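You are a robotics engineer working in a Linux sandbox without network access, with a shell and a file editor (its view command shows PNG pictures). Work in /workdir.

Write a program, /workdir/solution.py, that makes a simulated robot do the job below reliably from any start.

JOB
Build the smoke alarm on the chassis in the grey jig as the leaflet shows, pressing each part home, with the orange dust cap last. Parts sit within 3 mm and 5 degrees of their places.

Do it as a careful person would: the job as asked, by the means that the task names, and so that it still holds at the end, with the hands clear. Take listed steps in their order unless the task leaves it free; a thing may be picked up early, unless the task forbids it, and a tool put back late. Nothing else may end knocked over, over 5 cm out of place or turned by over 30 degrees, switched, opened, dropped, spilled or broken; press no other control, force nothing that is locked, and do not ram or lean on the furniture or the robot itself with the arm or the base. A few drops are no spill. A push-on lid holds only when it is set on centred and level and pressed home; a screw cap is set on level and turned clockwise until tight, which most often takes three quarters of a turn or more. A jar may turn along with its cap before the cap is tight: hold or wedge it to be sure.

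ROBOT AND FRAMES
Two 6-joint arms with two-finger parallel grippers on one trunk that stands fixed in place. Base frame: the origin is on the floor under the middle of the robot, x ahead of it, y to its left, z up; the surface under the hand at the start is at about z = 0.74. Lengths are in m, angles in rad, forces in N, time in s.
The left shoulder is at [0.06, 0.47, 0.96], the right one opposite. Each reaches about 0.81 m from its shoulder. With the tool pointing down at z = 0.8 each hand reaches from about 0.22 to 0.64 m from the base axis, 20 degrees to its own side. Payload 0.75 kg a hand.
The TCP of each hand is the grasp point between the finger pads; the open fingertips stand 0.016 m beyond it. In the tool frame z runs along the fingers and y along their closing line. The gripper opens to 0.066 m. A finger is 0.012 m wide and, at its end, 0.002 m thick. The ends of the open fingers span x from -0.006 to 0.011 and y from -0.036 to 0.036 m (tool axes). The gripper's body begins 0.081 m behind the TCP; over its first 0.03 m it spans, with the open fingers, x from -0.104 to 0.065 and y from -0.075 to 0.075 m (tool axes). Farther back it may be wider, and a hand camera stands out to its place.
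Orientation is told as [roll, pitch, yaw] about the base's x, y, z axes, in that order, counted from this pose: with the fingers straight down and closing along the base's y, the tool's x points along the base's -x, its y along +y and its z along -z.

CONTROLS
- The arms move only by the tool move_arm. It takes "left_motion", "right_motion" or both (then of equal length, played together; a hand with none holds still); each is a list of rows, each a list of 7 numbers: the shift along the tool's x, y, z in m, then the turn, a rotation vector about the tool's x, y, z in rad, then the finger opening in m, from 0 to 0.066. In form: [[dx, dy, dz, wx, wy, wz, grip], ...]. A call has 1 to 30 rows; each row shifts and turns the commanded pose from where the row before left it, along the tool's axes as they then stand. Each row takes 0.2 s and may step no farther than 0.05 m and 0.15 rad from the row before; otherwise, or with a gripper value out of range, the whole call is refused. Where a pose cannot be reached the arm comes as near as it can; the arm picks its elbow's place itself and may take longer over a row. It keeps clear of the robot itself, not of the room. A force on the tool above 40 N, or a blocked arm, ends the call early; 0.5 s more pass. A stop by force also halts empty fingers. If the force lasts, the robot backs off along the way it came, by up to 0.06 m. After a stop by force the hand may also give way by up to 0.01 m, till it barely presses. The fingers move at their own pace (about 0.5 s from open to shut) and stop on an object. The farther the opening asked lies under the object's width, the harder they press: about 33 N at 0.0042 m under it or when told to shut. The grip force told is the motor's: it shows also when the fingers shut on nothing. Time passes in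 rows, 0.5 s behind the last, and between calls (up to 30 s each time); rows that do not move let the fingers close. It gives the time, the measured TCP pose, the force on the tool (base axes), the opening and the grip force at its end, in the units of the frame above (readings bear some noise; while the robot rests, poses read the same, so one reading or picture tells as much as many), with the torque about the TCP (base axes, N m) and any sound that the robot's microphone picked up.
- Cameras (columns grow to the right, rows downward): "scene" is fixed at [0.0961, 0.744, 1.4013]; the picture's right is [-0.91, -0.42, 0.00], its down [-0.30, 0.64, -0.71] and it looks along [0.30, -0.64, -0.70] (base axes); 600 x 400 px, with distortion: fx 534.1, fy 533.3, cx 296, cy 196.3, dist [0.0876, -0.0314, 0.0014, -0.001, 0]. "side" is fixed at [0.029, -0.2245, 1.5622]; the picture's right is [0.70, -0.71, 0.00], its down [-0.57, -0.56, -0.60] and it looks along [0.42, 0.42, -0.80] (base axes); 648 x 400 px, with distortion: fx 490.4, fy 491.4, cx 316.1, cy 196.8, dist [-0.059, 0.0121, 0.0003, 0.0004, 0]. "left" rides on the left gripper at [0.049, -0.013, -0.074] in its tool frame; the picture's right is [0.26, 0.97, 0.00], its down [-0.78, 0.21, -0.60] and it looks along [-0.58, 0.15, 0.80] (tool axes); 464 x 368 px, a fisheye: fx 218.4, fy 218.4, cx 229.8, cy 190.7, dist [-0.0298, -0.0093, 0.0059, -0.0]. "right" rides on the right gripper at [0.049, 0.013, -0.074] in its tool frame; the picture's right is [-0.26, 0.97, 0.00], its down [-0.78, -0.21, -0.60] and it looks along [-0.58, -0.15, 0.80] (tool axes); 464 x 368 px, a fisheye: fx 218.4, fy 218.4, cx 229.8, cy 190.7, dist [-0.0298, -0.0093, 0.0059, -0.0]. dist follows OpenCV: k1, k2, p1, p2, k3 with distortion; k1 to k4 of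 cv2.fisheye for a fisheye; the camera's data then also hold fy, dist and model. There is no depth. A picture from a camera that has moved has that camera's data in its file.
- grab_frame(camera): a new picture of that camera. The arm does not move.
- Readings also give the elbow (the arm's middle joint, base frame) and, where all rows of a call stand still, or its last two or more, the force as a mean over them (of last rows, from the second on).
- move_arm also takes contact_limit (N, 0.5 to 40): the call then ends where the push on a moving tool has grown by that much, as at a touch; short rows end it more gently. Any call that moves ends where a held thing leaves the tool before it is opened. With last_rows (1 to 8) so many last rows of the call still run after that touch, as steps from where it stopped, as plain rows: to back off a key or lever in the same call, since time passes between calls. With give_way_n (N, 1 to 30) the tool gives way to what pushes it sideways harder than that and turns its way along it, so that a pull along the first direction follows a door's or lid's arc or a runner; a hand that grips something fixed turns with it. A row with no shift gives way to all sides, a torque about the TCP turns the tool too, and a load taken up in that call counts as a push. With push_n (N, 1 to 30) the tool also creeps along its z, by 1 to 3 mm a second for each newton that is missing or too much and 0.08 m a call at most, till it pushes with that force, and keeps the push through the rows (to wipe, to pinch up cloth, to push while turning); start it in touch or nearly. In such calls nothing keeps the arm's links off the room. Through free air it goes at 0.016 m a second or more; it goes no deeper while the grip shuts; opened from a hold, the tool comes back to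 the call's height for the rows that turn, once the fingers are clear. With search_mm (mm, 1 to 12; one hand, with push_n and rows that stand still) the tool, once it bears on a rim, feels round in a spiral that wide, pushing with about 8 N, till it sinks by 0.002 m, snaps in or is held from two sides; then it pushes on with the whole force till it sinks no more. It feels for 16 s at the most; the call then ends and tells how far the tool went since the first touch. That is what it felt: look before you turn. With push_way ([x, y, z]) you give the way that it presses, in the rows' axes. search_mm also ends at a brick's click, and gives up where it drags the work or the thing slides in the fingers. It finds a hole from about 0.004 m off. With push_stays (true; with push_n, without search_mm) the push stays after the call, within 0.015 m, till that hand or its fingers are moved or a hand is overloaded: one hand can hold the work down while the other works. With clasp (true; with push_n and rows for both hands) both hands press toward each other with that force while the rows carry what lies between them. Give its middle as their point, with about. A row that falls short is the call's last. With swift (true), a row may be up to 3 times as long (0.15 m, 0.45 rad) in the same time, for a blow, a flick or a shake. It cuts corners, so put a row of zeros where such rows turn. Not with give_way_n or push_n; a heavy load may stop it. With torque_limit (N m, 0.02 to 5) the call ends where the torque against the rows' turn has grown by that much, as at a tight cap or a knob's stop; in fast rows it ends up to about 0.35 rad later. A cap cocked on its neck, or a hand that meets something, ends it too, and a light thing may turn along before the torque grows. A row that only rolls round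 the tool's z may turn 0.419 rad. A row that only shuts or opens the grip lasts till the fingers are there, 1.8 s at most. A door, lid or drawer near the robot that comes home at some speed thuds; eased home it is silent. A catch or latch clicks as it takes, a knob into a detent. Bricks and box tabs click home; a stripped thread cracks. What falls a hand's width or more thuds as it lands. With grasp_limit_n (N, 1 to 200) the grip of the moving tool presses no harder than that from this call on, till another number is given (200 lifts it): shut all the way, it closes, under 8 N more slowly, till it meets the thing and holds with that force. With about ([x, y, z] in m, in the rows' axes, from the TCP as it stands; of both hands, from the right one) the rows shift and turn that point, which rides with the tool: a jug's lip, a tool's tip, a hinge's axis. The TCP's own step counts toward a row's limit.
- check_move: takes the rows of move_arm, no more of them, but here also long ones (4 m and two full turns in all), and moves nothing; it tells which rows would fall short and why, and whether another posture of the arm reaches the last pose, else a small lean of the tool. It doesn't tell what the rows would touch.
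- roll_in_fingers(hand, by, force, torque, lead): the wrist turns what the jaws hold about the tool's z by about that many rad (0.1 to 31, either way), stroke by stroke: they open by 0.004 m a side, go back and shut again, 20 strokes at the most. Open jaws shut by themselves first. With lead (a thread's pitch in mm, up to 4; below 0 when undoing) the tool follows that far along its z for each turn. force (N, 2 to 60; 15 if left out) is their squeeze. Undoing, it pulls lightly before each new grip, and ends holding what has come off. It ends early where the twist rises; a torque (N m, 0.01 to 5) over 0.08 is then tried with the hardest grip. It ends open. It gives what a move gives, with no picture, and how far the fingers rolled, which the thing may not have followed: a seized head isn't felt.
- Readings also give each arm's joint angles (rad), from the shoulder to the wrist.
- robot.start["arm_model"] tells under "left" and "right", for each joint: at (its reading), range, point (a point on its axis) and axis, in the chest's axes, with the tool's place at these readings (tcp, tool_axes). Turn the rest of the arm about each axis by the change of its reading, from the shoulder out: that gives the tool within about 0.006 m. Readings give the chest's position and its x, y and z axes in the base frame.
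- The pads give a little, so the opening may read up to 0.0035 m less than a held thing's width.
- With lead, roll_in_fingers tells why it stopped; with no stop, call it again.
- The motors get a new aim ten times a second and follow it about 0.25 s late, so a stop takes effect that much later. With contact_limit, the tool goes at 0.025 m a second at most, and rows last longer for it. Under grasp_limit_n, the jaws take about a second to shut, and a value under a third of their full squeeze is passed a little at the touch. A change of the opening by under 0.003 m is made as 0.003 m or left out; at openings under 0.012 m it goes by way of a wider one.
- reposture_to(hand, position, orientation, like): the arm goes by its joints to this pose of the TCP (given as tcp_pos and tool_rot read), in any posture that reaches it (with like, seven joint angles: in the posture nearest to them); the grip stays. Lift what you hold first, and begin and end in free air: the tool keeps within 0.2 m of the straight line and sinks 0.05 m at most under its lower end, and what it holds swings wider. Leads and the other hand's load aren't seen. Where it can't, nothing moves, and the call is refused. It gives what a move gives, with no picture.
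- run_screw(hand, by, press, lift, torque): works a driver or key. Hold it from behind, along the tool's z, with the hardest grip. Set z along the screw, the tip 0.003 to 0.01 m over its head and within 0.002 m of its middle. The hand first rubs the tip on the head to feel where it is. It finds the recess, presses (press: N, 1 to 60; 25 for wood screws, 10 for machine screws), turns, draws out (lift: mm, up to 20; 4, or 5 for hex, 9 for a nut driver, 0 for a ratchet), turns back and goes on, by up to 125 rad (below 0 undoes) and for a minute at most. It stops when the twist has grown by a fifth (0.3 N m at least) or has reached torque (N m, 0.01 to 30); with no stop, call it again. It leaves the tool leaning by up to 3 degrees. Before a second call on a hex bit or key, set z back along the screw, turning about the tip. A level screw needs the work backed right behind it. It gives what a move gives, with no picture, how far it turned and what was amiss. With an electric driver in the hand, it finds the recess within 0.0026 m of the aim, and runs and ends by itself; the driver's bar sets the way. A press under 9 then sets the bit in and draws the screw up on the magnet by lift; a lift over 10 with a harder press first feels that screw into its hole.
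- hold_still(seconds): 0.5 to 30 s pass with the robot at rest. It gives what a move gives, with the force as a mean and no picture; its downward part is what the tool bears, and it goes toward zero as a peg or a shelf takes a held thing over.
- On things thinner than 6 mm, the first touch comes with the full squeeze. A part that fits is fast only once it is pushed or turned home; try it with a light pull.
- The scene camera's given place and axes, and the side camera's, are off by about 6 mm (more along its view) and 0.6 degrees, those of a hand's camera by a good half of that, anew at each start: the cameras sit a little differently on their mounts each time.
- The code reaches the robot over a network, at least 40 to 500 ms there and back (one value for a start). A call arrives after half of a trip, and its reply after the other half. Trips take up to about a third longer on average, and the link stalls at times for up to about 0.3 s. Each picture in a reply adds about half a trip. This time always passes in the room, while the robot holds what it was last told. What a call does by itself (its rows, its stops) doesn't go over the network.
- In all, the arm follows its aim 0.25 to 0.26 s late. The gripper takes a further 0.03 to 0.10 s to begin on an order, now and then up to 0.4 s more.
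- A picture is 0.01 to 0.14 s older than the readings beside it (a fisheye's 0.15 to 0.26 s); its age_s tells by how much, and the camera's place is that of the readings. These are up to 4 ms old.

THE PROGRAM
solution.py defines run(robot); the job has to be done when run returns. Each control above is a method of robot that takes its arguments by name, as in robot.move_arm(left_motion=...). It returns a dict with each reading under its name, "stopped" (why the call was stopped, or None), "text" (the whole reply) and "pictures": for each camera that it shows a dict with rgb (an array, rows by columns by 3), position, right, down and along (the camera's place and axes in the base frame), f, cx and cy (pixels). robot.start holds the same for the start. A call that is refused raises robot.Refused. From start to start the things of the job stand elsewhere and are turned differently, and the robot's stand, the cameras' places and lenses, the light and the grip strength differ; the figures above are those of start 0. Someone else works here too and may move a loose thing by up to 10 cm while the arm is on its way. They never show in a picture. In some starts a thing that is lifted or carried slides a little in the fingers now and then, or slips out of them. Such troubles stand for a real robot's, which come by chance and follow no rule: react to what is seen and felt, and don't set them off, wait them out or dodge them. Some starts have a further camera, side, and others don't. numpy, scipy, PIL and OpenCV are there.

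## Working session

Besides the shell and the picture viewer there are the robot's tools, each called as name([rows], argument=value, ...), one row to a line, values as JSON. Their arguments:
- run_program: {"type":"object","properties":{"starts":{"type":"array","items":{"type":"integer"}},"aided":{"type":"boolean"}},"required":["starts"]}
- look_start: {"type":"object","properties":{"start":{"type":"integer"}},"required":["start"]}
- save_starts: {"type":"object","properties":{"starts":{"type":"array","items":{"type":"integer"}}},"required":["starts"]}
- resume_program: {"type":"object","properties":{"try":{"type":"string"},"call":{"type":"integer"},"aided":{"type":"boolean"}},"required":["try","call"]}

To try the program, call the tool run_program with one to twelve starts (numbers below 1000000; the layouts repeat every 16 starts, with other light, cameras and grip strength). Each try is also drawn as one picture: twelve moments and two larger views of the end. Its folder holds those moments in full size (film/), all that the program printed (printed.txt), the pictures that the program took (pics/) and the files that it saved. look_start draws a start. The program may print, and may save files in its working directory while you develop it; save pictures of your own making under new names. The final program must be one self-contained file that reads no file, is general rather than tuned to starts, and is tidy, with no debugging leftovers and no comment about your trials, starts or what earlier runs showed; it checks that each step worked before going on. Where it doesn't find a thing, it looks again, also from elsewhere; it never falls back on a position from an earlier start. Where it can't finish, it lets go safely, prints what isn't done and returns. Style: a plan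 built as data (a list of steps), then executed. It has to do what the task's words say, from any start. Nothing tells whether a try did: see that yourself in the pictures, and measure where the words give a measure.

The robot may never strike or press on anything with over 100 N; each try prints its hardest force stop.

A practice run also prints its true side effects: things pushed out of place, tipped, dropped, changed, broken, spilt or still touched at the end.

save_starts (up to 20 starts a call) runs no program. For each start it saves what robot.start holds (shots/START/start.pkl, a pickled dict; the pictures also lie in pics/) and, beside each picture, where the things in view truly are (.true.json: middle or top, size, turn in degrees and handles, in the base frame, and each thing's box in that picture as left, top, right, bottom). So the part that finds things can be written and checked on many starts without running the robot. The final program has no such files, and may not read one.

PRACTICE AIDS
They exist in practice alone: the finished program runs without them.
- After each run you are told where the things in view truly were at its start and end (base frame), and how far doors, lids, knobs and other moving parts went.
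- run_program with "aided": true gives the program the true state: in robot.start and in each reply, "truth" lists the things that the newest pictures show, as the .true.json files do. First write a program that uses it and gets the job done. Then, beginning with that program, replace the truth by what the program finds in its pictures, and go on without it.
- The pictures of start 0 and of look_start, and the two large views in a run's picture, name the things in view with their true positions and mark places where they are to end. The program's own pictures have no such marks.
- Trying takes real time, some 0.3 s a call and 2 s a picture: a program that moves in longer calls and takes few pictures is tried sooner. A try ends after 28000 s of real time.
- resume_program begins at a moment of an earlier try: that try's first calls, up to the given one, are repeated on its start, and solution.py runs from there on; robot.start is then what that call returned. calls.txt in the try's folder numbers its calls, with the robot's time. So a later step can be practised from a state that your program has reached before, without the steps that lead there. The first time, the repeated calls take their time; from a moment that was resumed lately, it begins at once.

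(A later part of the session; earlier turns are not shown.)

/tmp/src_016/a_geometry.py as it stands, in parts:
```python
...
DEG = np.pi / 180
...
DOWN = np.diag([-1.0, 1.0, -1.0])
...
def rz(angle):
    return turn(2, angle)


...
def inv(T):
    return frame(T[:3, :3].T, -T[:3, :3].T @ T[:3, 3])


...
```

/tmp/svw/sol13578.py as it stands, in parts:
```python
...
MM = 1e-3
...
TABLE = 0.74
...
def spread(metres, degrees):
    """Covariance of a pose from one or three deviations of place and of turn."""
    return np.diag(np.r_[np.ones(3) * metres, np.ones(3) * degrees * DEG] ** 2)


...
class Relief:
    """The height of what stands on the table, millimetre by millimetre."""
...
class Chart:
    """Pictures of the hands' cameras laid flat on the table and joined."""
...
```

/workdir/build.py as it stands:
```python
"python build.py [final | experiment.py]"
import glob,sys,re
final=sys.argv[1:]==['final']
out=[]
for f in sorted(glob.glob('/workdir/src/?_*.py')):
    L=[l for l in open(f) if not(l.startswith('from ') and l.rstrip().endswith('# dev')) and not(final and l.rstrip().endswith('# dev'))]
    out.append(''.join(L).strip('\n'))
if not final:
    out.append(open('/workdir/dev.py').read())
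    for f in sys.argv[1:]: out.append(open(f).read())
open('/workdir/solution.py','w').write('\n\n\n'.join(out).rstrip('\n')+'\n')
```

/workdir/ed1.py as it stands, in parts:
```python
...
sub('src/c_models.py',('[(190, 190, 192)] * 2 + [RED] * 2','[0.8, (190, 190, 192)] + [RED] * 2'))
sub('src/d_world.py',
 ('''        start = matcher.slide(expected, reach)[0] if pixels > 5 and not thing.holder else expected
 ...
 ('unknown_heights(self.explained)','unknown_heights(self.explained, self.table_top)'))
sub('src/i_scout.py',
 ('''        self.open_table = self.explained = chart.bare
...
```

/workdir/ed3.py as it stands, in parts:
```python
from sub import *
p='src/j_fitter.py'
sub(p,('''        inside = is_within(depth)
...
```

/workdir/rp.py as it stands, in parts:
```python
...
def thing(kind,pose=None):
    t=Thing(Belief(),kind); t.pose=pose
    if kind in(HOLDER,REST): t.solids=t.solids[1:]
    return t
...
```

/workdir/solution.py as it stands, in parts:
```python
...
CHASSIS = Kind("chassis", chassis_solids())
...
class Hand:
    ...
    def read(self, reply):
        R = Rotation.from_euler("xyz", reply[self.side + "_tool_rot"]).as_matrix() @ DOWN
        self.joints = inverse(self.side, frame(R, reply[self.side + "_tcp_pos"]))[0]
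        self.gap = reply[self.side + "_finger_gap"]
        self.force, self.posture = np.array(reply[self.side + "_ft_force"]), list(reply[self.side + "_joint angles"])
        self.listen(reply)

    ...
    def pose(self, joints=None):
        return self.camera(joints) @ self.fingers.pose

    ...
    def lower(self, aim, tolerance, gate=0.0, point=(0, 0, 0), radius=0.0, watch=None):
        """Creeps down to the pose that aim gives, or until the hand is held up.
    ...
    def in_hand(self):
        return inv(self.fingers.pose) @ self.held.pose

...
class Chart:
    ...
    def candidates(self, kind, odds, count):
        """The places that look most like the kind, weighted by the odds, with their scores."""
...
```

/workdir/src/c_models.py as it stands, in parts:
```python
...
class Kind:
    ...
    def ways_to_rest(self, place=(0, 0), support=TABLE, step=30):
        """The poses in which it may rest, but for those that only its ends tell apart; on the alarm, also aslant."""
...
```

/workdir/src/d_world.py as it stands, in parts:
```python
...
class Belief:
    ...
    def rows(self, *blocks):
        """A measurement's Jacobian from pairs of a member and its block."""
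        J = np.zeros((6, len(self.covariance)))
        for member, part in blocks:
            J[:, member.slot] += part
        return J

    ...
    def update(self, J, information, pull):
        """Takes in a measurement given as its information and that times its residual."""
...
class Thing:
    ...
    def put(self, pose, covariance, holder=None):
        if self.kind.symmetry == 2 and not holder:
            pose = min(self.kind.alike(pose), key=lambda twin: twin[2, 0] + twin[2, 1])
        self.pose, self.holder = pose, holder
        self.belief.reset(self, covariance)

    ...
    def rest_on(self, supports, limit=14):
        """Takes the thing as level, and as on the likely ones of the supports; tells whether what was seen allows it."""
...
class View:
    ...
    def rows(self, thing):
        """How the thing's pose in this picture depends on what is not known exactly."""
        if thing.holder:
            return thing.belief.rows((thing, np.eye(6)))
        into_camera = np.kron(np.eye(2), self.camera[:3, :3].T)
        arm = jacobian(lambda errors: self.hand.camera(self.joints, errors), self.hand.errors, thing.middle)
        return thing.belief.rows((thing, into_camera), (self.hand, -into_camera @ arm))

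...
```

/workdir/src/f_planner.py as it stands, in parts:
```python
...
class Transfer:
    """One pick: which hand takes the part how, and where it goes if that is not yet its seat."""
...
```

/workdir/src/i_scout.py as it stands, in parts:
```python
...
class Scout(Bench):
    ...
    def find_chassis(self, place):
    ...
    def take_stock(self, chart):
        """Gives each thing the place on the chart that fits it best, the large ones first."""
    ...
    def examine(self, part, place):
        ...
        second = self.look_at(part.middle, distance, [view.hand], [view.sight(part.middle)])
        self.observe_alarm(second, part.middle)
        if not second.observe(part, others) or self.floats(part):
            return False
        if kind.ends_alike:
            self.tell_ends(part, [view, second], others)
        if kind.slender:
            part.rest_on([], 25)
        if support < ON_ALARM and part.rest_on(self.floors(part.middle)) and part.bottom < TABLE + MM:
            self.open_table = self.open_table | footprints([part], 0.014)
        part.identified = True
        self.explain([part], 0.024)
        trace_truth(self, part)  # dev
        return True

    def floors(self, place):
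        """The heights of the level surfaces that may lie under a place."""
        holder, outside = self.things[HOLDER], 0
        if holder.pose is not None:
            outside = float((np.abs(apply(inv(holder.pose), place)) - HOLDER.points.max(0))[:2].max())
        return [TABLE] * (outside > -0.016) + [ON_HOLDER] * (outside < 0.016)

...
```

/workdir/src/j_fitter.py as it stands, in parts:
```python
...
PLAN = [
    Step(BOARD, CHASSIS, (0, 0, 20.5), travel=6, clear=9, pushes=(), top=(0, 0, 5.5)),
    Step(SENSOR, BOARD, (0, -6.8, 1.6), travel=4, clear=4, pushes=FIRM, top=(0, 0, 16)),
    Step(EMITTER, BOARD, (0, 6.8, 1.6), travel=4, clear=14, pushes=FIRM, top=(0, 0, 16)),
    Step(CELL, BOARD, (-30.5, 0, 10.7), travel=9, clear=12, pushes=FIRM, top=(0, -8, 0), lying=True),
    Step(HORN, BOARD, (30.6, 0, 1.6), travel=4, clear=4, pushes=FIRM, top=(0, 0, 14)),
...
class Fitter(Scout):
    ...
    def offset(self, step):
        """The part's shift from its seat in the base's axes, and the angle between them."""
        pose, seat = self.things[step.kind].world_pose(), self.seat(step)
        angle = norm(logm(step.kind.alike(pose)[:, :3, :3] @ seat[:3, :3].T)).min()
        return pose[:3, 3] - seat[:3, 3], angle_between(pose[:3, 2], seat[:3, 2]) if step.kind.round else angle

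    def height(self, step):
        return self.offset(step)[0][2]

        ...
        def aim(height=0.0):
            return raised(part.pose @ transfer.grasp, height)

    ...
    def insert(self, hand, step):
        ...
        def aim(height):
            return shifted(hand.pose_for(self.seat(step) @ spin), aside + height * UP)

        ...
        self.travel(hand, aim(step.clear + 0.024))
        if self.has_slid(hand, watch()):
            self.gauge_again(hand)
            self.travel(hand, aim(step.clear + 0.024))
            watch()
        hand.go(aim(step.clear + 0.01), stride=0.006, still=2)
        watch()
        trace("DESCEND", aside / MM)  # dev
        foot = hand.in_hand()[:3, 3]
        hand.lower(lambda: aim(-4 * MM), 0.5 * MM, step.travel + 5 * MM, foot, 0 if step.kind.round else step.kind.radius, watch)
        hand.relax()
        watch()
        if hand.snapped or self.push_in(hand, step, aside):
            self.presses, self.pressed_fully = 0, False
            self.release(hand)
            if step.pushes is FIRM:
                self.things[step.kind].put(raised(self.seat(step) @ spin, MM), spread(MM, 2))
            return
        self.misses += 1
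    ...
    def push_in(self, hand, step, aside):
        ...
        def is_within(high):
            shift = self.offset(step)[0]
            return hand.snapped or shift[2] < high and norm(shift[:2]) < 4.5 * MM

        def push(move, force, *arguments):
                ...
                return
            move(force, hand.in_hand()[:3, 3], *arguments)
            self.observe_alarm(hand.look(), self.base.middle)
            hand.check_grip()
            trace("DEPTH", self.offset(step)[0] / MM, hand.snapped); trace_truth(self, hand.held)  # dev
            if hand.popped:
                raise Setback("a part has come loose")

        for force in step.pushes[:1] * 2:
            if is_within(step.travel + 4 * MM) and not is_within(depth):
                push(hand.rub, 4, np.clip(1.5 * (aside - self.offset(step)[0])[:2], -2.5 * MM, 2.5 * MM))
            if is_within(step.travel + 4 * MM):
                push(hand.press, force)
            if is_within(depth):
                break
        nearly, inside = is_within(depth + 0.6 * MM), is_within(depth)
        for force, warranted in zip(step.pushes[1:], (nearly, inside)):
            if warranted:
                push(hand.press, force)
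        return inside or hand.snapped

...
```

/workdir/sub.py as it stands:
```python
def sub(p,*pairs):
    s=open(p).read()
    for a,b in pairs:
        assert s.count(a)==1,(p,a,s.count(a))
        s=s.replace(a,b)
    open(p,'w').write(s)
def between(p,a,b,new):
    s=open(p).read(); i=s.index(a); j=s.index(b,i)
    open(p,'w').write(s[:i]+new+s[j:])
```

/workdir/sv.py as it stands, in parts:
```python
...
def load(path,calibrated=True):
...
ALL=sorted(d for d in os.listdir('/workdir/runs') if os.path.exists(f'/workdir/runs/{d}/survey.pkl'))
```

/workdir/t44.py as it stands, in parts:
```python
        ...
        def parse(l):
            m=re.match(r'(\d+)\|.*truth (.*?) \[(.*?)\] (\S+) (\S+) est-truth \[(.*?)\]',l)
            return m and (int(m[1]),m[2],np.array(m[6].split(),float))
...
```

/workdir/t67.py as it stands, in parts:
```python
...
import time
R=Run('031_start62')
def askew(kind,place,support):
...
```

```bash
cd /workdir && python - <<'EOF'
from sub import *
between('src/j_fitter.py','        for force in step.pushes[:1] * 2:','        nearly, inside','''        for attempt, force in enumerate(step.pushes[:1] * 3):
            if not is_within(step.travel + 4 * MM) or attempt and is_within(depth):
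                break
            if attempt:
                push(hand.rub, 4, np.clip(1.5 * (aside - self.offset(step)[0])[:2], -2.5 * MM, 2.5 * MM))
            push(hand.press, force)
''')
sub('src/i_scout.py',('part.bottom < TABLE + MM:','part.bottom < TABLE + 1.5 * MM:'))
EOF
cat src/f_planner.py | sed -n '36,200p'; cat t35.py | head -30
```

```text
                points = apply(thing.pose, solid.points)
                cells = np.round((points[:, 1::-1] - AREA[0, ::-1]) / MM).astype(np.int32)
                x, y, width, height = cv2.boundingRect(cells)
                patch = self.fine[max(y, 0):y + height, max(x, 0):x + width]
                mask = np.zeros(patch.shape, np.float32)
                if mask.size:
                    cv2.fillConvexPoly(mask, cv2.convexHull(cells) - (max(x, 0), max(y, 0)), points[:, 2].max())
                    np.maximum(patch, mask, out=patch)
        self.grown = {}

    def height(self, points, margin):
        """The greatest height within the margin, in mm, of each point."""
        if margin not in self.grown:
            kernel = disc(margin) if margin < 8 else np.ones((2 * margin + 1,) * 2, np.uint8)
            self.grown[margin] = cv2.dilate(self.fine, kernel)
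        cells = np.clip(((points[..., :2] - AREA[0]) / MM + 0.5).astype(int), 0, np.array(self.fine.shape) - 1)
        return self.grown[margin][cells[..., 0], cells[..., 1]]

    def clearance(self, poses, cloud, margin):
        """How far the cloud stays above everything, for each pose."""
        points = cloud @ np.swapaxes(poses[..., :3, :3], -1, -2) + poses[..., None, :3, 3]
        return (points[..., 2] - self.height(points, margin)).min(-1)


def bare_table():
    return np.full(np.round((AREA[1] - AREA[0]) / MM).astype(int), TABLE, np.float32)


def lean_of(poses):
    return np.arccos(np.clip(-poses[..., 2, 2], -1, 1))


def lowest(poses, cloud):
    return (cloud @ poses[:, 2, :3].T + poses[:, 2, 3]).min(0)


def posture_cost(hand, poses, relief, opening, spare=0.0):
    """What it costs to have the hand at each pose; infinite where it cannot be."""
    cost = np.full(poses.shape[:-2], np.inf)
    steep = lean_of(poses) < 58 * DEG
    cost[steep] = hand.strain(poses[steep], spare)
    able = np.isfinite(cost)
    poses, fingers = poses[able], finger_cloud(opening)
    room = np.where(relief.clearance(poses, BODY_CLOUD, 25) < 4 * MM, np.inf, 0)
    tight = np.isinf(room) & (relief.clearance(poses, BODY_CLOUD, 6) > MM)
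    room[tight] = np.where(relief.clearance(poses[tight], DENSE_BODY_CLOUD, 6) < MM, np.inf, 15)
    for margin, least, penalty in ((1, 0.4 * MM, 60), (3, 0.4 * MM, 2), (6, 0.4 * MM, 0.7), (1, 2 * MM, 0.5)):
        room += penalty * (relief.clearance(poses, fingers, margin) < least)
    room[lowest(poses, fingers) < TABLE + 0.4 * MM] = np.inf
    sight = np.arccos(-poses[:, 2, :3] @ [-0.5, 0, 0.866])
    cost[able] += room + (lean_of(poses) / (30 * DEG)) ** 2 + (np.maximum(sight - 45 * DEG, 0) / (30 * DEG)) ** 2
    return cost


def fitting_cost(hand, poses, relief, pinch, lean, spare=0.0):
    """The same at a seat, where the hand opens little and should not lean by more than that."""
    cost = posture_cost(hand, poses, relief, pinch.width + RELEASE, spare)
    return 2 * cost + 0.8 * np.maximum(lean_of(poses) - lean, 0) / DEG


RELEASE = 8 * MM
SPARE = 10 * MM


class Grasps:
    """The hand poses of one pinch in the part's frame. Those of one column are all one to a round part."""

    def __init__(self, kind, pinch):
        self.kind, self.pinch = kind, pinch
        spins = np.arange(0, 360, 15 if pinch.round else 180)
        stride = 3.75 if kind.small else 7.5
        leans = np.arange(-180, 180, stride) if len(kind.rests) > 1 else np.arange(-45, 46, stride)
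        depths = np.array([2.5, 0, -2][:2 + kind.slender]) * MM
        spin, lean, depth = np.meshgrid(spins * DEG, leans * DEG, depths, indexing="ij")
        R = swing(np.eye(3)[1], np.eye(3)[pinch.axis]) @ rz(spin) @ ry(lean) @ DOWN
        shape = (len(spins), -1) if kind.round and pinch.round else (1, -1)
        self.poses = frame(R, pinch.point + depth[..., None] * R[..., 2]).reshape(*shape, 4, 4)
        bite = depth * np.abs(np.sin(lean)) + 5 * MM * np.abs(np.cos(lean)) if pinch.round else np.inf
        self.shallow = (0.08 * (depths[0] - depth) ** 2 + np.maximum(2 * MM - bite, 0) ** 2).reshape(shape) / MM ** 2

    def taking(self, hands, part_poses, relief):
        """Costs by part pose, hand, row and column."""
        poses = np.array(part_poses)[:, None, None] @ self.poses
        costs = [posture_cost(hand, poses, relief, self.pinch.opening, SPARE / 4) for hand in hands]
        return np.stack(costs, 1) + self.shallow

    def fitting(self, hands, seat, relief, lean):
        poses = (seat[None] if self.kind.round else self.kind.alike(seat))[:, None, None] @ self.poses
        return np.stack([fitting_cost(hand, poses, relief, self.pinch, lean, SPARE).min((0, 1)) for hand in hands])


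@dataclass
class Transfer:
    """One pick: which hand takes the part how, and where it goes if that is not yet its seat."""
    hand: Hand
    pinch: Pinch
    grasp: np.ndarray
    stop: np.ndarray = None


def plan_transfer(hands, thing, seat, lean, stops, relief, shunned):
    """The first transfer of the cheapest chain that brings the thing to its seat by way of the stops.

    A small part may also be taken askew, as it turns square between the pads.
    """
    sets = [Grasps(thing.kind, pinch) for pinch in thing.kind.pinches]
    twists = np.array([0, -12, 12, -24, 24] if thing.kind.radius < 0.02 else [0])
    skewed = np.array([moved(thing.pose, np.r_[0, 0, 0, twist * DEG * UP], thing.middle) for twist in twists])
    starts = [grasps.taking(hands, skewed, relief) + (twists.reshape(-1, 1, 1, 1) / 8) ** 2 for grasps in sets]
    for (grasps, start), tried in itertools.product(zip(sets, starts), shunned):
        likeness = np.einsum("...ij,ij", (thing.pose @ grasps.poses)[..., :3, :3], tried[:3, :3])
        start += 4 * (likeness > 1 + 2 * np.cos(25 * DEG))
    start = np.concatenate([start.min((0, 2)) for start in starts], -1)
    onward = np.concatenate([grasps.fitting(hands, seat, relief, lean) for grasps in sets], -1)
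    via, regrasp = np.full(onward.shape, -1), 30 if thing.kind.slender else 7
    if not (start + onward).min() < regrasp + 3 and len(stops):
        between = np.array([np.concatenate([grasps.taking(hands, [stop], relief).min((0, 2)) for grasps in sets], -1)
                            for stop in stops])
        for _ in range(3):
            through = between + (between + onward).min((1, 2))[:, None, None] + regrasp
            via = np.where(through.min(0) < onward, through.argmin(0), via)
            onward = np.minimum(through.min(0), onward)
    total = start + onward
    if not np.isfinite(total.min()):
        return None
    hand, column = np.unravel_index(total.argmin(), total.shape)
    stop = stops[via[hand, column]] if via[hand, column] >= 0 else None
    trace("plan", thing.name, hands[hand].side, "cost", total.min(), start[hand, column], "via", stop is not None and apply(stop, thing.kind.middle) / MM)  # dev
    for grasps, start in zip(sets, starts):
        if column < start.shape[3]:
            twist, row = np.unravel_index(start[:, hand, :, column].argmin(), start.shape[::2])
            _T.twist = twists[twist]  # dev
            return Transfer(hands[hand], grasps.pinch, inv(thing.pose) @ skewed[twist] @ grasps.poses[row, column], stop)
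        column -= start.shape[3]
"planner over layouts with true poses"
from sv import *
import time,tr,glob
def truth_job(lay):
    f=f'/tmp/svw/stock{lay}.pkl'; K=pickle.load(open(f if os.path.exists(f) else '/tmp/svw/stock1.pkl','rb'))
    job,views,ex,D=load(K['path'],False); TT=tr.things(lay)
    TT.setdefault('alarm chassis',dict(centre=[.47,.09,.758],yaw=-90,tilt=0))
    for k,th in job.things.items():
        t=TT[NAMES[k]]; c=np.array(t['centre']); R=rz(t['yaw']*DEG)
        if k in(SENSOR,EMITTER): R=R@rx(np.pi/2); R=R@rz(np.pi/2) if abs(c[2]-.746)<5e-4 else R
        if k is CELL: R=R@rx(-np.pi/2)
        if k is HORN and t['tilt']>80: R=R@rx(np.pi/2)
        P=frame(R,c-R@k.middle)
        if k in(CHASSIS,HOLDER,REST): P=frame(R,[c[0],c[1],TABLE])
        th.put(P,spread(.001,1))
    if os.path.exists(f): job.ground,job.open_table=K['ground'],K['open']
    else: job.ground=bare_table(); job.open_table=GRID[...,0]>0.2
    job.explained=(job.ground[::2,::2]<TABLE+.001)&(GRID[...,0]>0.2)
    return job
if __name__=='__main__':
  lays=[int(a) for a in sys.argv[1].split(',')]
  for a in sys.argv[2:]: exec(a)
  for lay in lays:
    job=truth_job(lay); o=[]; t0=time.time()
    for step in PLAN:
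        part=job.things[step.kind]; job.open_table=job.open_table|footprints([part],.014); job.explain([part],.024)
        s=part.name.split()[-1][:4]
        for n in range(5):
            down=part.nearest_rest()[0]
            stops=job.stops(part,[down,part.kind.rests[0],STANDING])
```

```bash
cd /workdir && python build.py final && awk 'length>120 {print FILENAME": "FNR": "length": "$0}' solution.py; wc solution.py; python -m pyflakes solution.py 2>&1 | head; cat src/a_geometry.py
```

```text
solution.py: 893: 122:         self.belief.update(self.belief.rows((self, np.eye(6)), (carrier, -lever)), np.linalg.inv(covariance), np.zeros(6))
solution.py: 908: 121:         """Takes the thing as level, and as on the likely ones of the supports; tells whether what was seen allows it."""
solution.py: 1483: 121:             return Transfer(hands[hand], grasps.pinch, inv(thing.pose) @ skewed[twist] @ grasps.poses[row, column], stop)
solution.py: 1701: 124: SWEEP = [(0.32, 0.36), (0.56, 0.36), (0.56, 0.12), (0.32, 0.12), (0.32, -0.34), (0.56, -0.34), (0.56, -0.11), (0.32, -0.11)]
solution.py: 1727: 127:         if not any(self.find_chassis(place) for _, place in chart.candidates(CHASSIS, self.ground[::2, ::2] < TABLE + 0.1, 3)):
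solution.py: 1830: 130:             if not (part.identified or rival.identified or rival is part) and abs(np.log(rival.kind.radius / kind.radius)) < 0.16:
solution.py: 2068: 126:         turns = [rz(yaw * DEG) @ R @ hand.in_hand()[:3, :3] for R in (hand.pose()[:3, :3], DOWN) for yaw in range(0, 360, 60)]
solution.py: 2147: 129:         hand.lower(lambda: aim(-4 * MM), 0.5 * MM, step.travel + 5 * MM, foot, 0 if step.kind.round else step.kind.radius, watch)
  2365  13928 115643 solution.py
python3.13: No module named pyflakes
import contextlib
import functools
import itertools
from dataclasses import dataclass, field

import cv2
import numpy as np
from scipy.spatial import ConvexHull
from scipy.spatial.transform import Rotation

cv2.setNumThreads(1)

# ---------------------------------------------------------------- geometry

MM = 1e-3
DEG = np.pi / 180
UP = np.array([0.0, 0.0, 1.0])
DOWN = np.diag([-1.0, 1.0, -1.0])
TABLE = 0.74
OPEN = 0.066


def turn(axis, angle):
    """Rotation about one coordinate axis; takes arrays of angles too."""
    angle = np.asarray(angle, float)
    i, j = (axis + 1) % 3, (axis + 2) % 3
    R = np.zeros(angle.shape + (3, 3))
    R[..., axis, axis] = 1
    R[..., i, i] = R[..., j, j] = np.cos(angle)
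    R[..., j, i] = np.sin(angle)
    R[..., i, j] = -np.sin(angle)
    return R


def rx(angle):
    return turn(0, angle)


def ry(angle):
    return turn(1, angle)


def rz(angle):
    return turn(2, angle)


def expm(vector):
    return cv2.Rodrigues(np.asarray(vector, float))[0]


def logm(R):
    return Rotation.from_matrix(R).as_rotvec()


def norm(vector):
    return np.linalg.norm(vector, axis=-1)


def angle_between(a, b):
    return np.arctan2(norm(np.cross(a, b)), np.dot(a, b))


def swing(a, b):
    """The smallest rotation that takes direction a to direction b."""
    axis = np.cross(a, b)
    if norm(axis) < 1e-9:
        axis = np.cross(a, [0.6, 0.48, 0.64])
    return expm(axis / norm(axis) * angle_between(a, b))


def frame(R=np.eye(3), p=(0, 0, 0)):
    R, p = np.asarray(R), np.asarray(p)
    T = np.zeros(np.broadcast_shapes(R.shape[:-2], p.shape[:-1]) + (4, 4))
    T[..., :3, :3], T[..., :3, 3], T[..., 3, 3] = R, p, 1
    return T


def inv(T):
    return frame(T[:3, :3].T, -T[:3, :3].T @ T[:3, 3])


def apply(T, points):
    return np.asarray(points) @ T[:3, :3].T + T[:3, 3]


def shifted(T, by):
    return frame(p=by) @ T


def raised(T, by):
    return shifted(T, by * UP)


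def moved(T, step, pivot):
    """T after a step of three shifts and three turns about the pivot."""
    R = expm(step[3:])
    return frame(R, pivot + step[:3] - R @ pivot) @ T


def step_to(T, origin, pivot):
    """The step about the pivot that takes origin to T."""
    D = T @ inv(origin)
    return np.r_[apply(D, pivot) - pivot, logm(D[:3, :3])]


def spread(metres, degrees):
    """Covariance of a pose from one or three deviations of place and of turn."""
    return np.diag(np.r_[np.ones(3) * metres, np.ones(3) * degrees * DEG] ** 2)


# ---------------------------------------------------------------- kinematics

SIDE = {"left": -1, "right": 1}
UPPER_ARM = np.array([0.05955, 0.0, 0.3])
FOREARM = 0.3
WRIST_TO_TCP = 0.1997
WRIST_AXES = np.array([[0.0, 0, 1], [0, 1, 0], [-1, 0, 0]])


def shoulder(side):
    return np.array([0.06, -SIDE[side] * 0.47, 0.96])


def forward(side, q):
    """The TCP for joint angles: waist, shoulder, elbow, forearm, wrist, roll."""
    upper = rz(q[0]) @ ry(q[1])
    fore = upper @ ry(q[2] - np.pi / 2)
    R = fore @ rx(q[3]) @ ry(q[4]) @ rx(q[5]) @ WRIST_AXES
    return frame(R, shoulder(side) + upper @ UPPER_ARM + FOREARM * fore[:, 0] + WRIST_TO_TCP * R[:, 2])


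def inverse(side, T, longest=1.0):
    """Joint angles for one or many TCP poses, and the wrist's distance from the shoulder."""
    wrist = T[..., :3, 3] - WRIST_TO_TCP * T[..., :3, 2] - shoulder(side)
    reach, upper, crook = np.minimum(norm(wrist), longest), norm(UPPER_ARM), np.arctan2(UPPER_ARM[0], UPPER_ARM[2])
    lift = np.arccos(np.clip((upper ** 2 + reach ** 2 - FOREARM ** 2) / (2 * upper * reach), -1, 1))
    bend = np.arccos(np.clip((upper ** 2 + FOREARM ** 2 - reach ** 2) / (2 * upper * FOREARM), -1, 1))
    waist = np.arctan2(wrist[..., 1], wrist[..., 0])
    pitch = np.arccos(wrist[..., 2] / norm(wrist)) - lift - crook
    elbow = np.pi - bend + crook
    M = np.swapaxes(rz(waist) @ ry(pitch + elbow - np.pi / 2), -1, -2) @ T[..., :3, :3] @ WRIST_AXES.T
    return np.stack([waist, pitch, elbow, np.arctan2(M[..., 1, 0], -M[..., 2, 0]),
                     np.arccos(np.clip(M[..., 0, 0], -1, 1)), np.arctan2(M[..., 0, 1], M[..., 0, 2])], -1), reach


def jacobian(pose_at, at, pivot):
    """Steps about the pivot for a unit change of each argument of pose_at."""
    base, columns = inv(pose_at(at)), []
    for nudge in np.eye(len(at)) * 1e-6:
        D = pose_at(at + nudge) @ base
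        columns.append(np.r_[apply(D, pivot) - pivot, D[2, 1], D[0, 2], D[1, 0]] / 1e-6)
    return np.array(columns).T
```

```bash
cd /workdir && python - <<'EOF'
from sub import *
sub('src/a_geometry.py',('import contextlib\n','''"""Builds the smoke alarm on the chassis in the grey jig.

The hands' cameras are matched against models of the parts, and one Kalman filter keeps the parts' poses together
with the errors of the arms. PLAN lists the parts in the leaflet's order, each with its seat and its forces.
"""
import contextlib
'''))
sub('src/d_world.py',
('''        self.belief.update(self.belief.rows((self, np.eye(6)), (carrier, -lever)), np.linalg.inv(covariance), np.zeros(6))
''','''        J = self.belief.rows((self, np.eye(6)), (carrier, -lever))
        self.belief.update(J, np.linalg.inv(covariance), np.zeros(6))
'''),
('and as on the likely ones of the supports; tells whether what was seen allows it.','and as on the likelier supports, if what was seen allows it; tells whether so.'))
sub('src/f_planner.py',
('''            return Transfer(hands[hand], grasps.pinch, inv(thing.pose) @ skewed[twist] @ grasps.poses[row, column], stop)
''','''            grasp = inv(thing.pose) @ skewed[twist] @ grasps.poses[row, column]
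            return Transfer(hands[hand], grasps.pinch, grasp, stop)
'''))
sub('src/i_scout.py',
('''(0.32, 0.12), (0.32, -0.34),''','''(0.32, 0.12),
         (0.32, -0.34),'''),
('''        if not any(self.find_chassis(place) for _, place in chart.candidates(CHASSIS, self.ground[::2, ::2] < TABLE + 0.1, 3)):
''','''        candidates = chart.candidates(CHASSIS, self.ground[::2, ::2] < TABLE + 0.1, 3)
        if not any(self.find_chassis(place) for _, place in candidates):
'''),
('''            if not (part.identified or rival.identified or rival is part) and abs(np.log(rival.kind.radius / kind.radius)) < 0.16:
''','''            alike = rival is not part and abs(np.log(rival.kind.radius / kind.radius)) < 0.16
            if alike and not (part.identified or rival.identified):
'''))
sub('src/j_fitter.py',
('''        turns = [rz(yaw * DEG) @ R @ hand.in_hand()[:3, :3] for R in (hand.pose()[:3, :3], DOWN) for yaw in range(0, 360, 60)]
''','''        turns = [rz(yaw * DEG) @ R @ hand.in_hand()[:3, :3]
                 for R in (hand.pose()[:3, :3], DOWN) for yaw in range(0, 360, 60)]
'''),
('''        foot = hand.in_hand()[:3, 3]
        hand.lower(lambda: aim(-4 * MM), 0.5 * MM, step.travel + 5 * MM, foot, 0 if step.kind.round else step.kind.radius, watch)
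''','''        foot, radius = hand.in_hand()[:3, 3], 0 if step.kind.round else step.kind.radius
        hand.lower(lambda: aim(-4 * MM), 0.5 * MM, step.travel + 5 * MM, foot, radius, watch)
'''))
EOF
python build.py final && awk 'length>120 {print FILENAME": "FNR": "length": "$0}' solution.py; python - <<'EOF'
import ast,re,collections
s=open('/workdir/solution.py').read(); t=ast.parse(s)
names=collections.Counter(re.findall(r'[A-Za-z_]\w*',s))
for n in ast.walk(t):
    if isinstance(n,(ast.FunctionDef,ast.ClassDef)) and names[n.name]==1: print('unused',n.name)
    if isinstance(n,ast.Name) and isinstance(n.ctx,ast.Store) and names[n.id]==1: print('unused var',n.id,n.lineno)
    if isinstance(n,ast.Attribute) and isinstance(n.ctx,ast.Store) and names[n.attr]==1: print('unused attr',n.attr,n.lineno)
    if isinstance(n,ast.arg) and names[n.arg]==1: print('unused arg',n.arg,n.lineno)
print([l for l in s.split('\n') if 'trace' in l or '_T.' in l or '# dev' in l])
EOF
cat t20.sh; sed -n 1,30p t20.py
```

```text
unused run
['            np.trace(doubt[:3, :3]) / 2 + np.trace(doubt[3:, 3:]) * thing.kind.radius ** 2 / 4)']
python t20.py 0 $1 > o1.txt & python t20.py 1 $1 > o2.txt; wait; cat o1.txt o2.txt
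"take_stock + plans offline"
from sv import *
import time,tr
for path in [p for p in ALL if p>=sys.argv[2]][int(sys.argv[1])::2]:
    job,views,ex,D=load(path); t0=time.time(); job.base.put(D['base'],spread(.0003,.1)); TT=tr.things(int(path.split('start')[1])%16); TT.update(D['truth'])
    job.take_stock(Chart(views)); off=D['base'][:3,3]-TT['alarm chassis']['centre']; off[2]=0; o=[]
    for k,th in job.things.items():
        if k is CHASSIS: continue
        t=TT[NAMES[k]]
        o.append(k.name.split()[-1][:4]+(' NONE' if th.pose is None else ' %.0f'%(norm(th.middle-off-t['centre'])/MM)+('/%.0f'%((np.arctan2(th.pose[1,0],th.pose[0,0])/DEG-t['yaw']+180)%360-180) if k in(HOLDER,REST) else '')))
    print(path[4:],'edge %.0f'%(GRID[...,0][job.odds()>0].min()*1e3),*o,'%.0fs'%(time.time()-t0),flush=True)
```

```bash
cd /workdir && cat > t69.py <<'EOF'
from sv import *
job,views,ex,D=load([p for p in ALL if '031_start62' in p][0]); job.base.put(D['base'],spread(.0003,.1))
job.take_stock(Chart(views))
for p in job.parts:
    print(p.name,len(p.kind.ways_to_rest()),len(p.kind.ways_to_rest((0,0),TABLE+.02)),p.pose is not None and ((p.middle/MM).round(),np.round(np.array(job.floors(p.middle))-TABLE,3),Relief(job.ground,[]).height(p.middle,2),p.rest_on(job.floors(p.middle)),p.rest_on([],25),round((p.bottom-TABLE)/MM,1)))
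print(Relief(job.ground,[]).height(np.array([.611,.369,0]),2))
EOF
python t69.py
```

```text
circuit board 24 24 (array([274., 212., 747.]), array([0.]), np.float32(0.74), np.True_, np.True_, np.float64(-0.1))
yellow sensor 36 72 (array([315., -19., 744.]), array([0.]), np.float32(0.74), np.True_, np.True_, np.float64(-0.0))
blue emitter 36 72 (array([376.,  73., 744.]), array([0.]), np.float32(0.74), np.True_, np.True_, np.float64(0.0))
cell 13 25 (array([ 371., -114.,  754.]), array([0.006]), np.float32(0.74), np.True_, np.True_, np.float64(6.0))
horn 13 25 (array([ 522., -160.,  753.]), array([0.006]), np.float32(0.74), np.True_, np.True_, np.float64(6.0))
smoke chamber 13 25 (array([ 593., -160.,  753.]), array([0.]), np.float32(0.74), np.True_, np.True_, np.float64(0.0))
insect screen 13 25 (array([384.,   9., 750.]), array([0.]), np.float32(0.74), np.True_, np.True_, np.float64(0.0))
light pipe 13 25 (array([ 396., -160.,  761.]), array([0.006]), np.float32(0.74), np.True_, np.True_, np.float64(6.0))
test plunger 14 38 (array([ 403., -186.,  762.]), array([0.   , 0.006]), np.float32(0.74), np.True_, np.True_, np.float64(6.0))
cover 24 24 (array([556., 215., 765.]), array([0.]), np.float32(0.74), np.True_, np.True_, np.float64(-0.0))
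dust cap 13 25 (array([372., 206., 750.]), array([0.]), np.float32(0.74), np.True_, np.True_, np.float64(0.0))
0.8
```

```bash
cd /workdir && python build.py x0.py && python -c "import ast;ast.parse(open('solution.py').read())"
```

```text
(no output)
```

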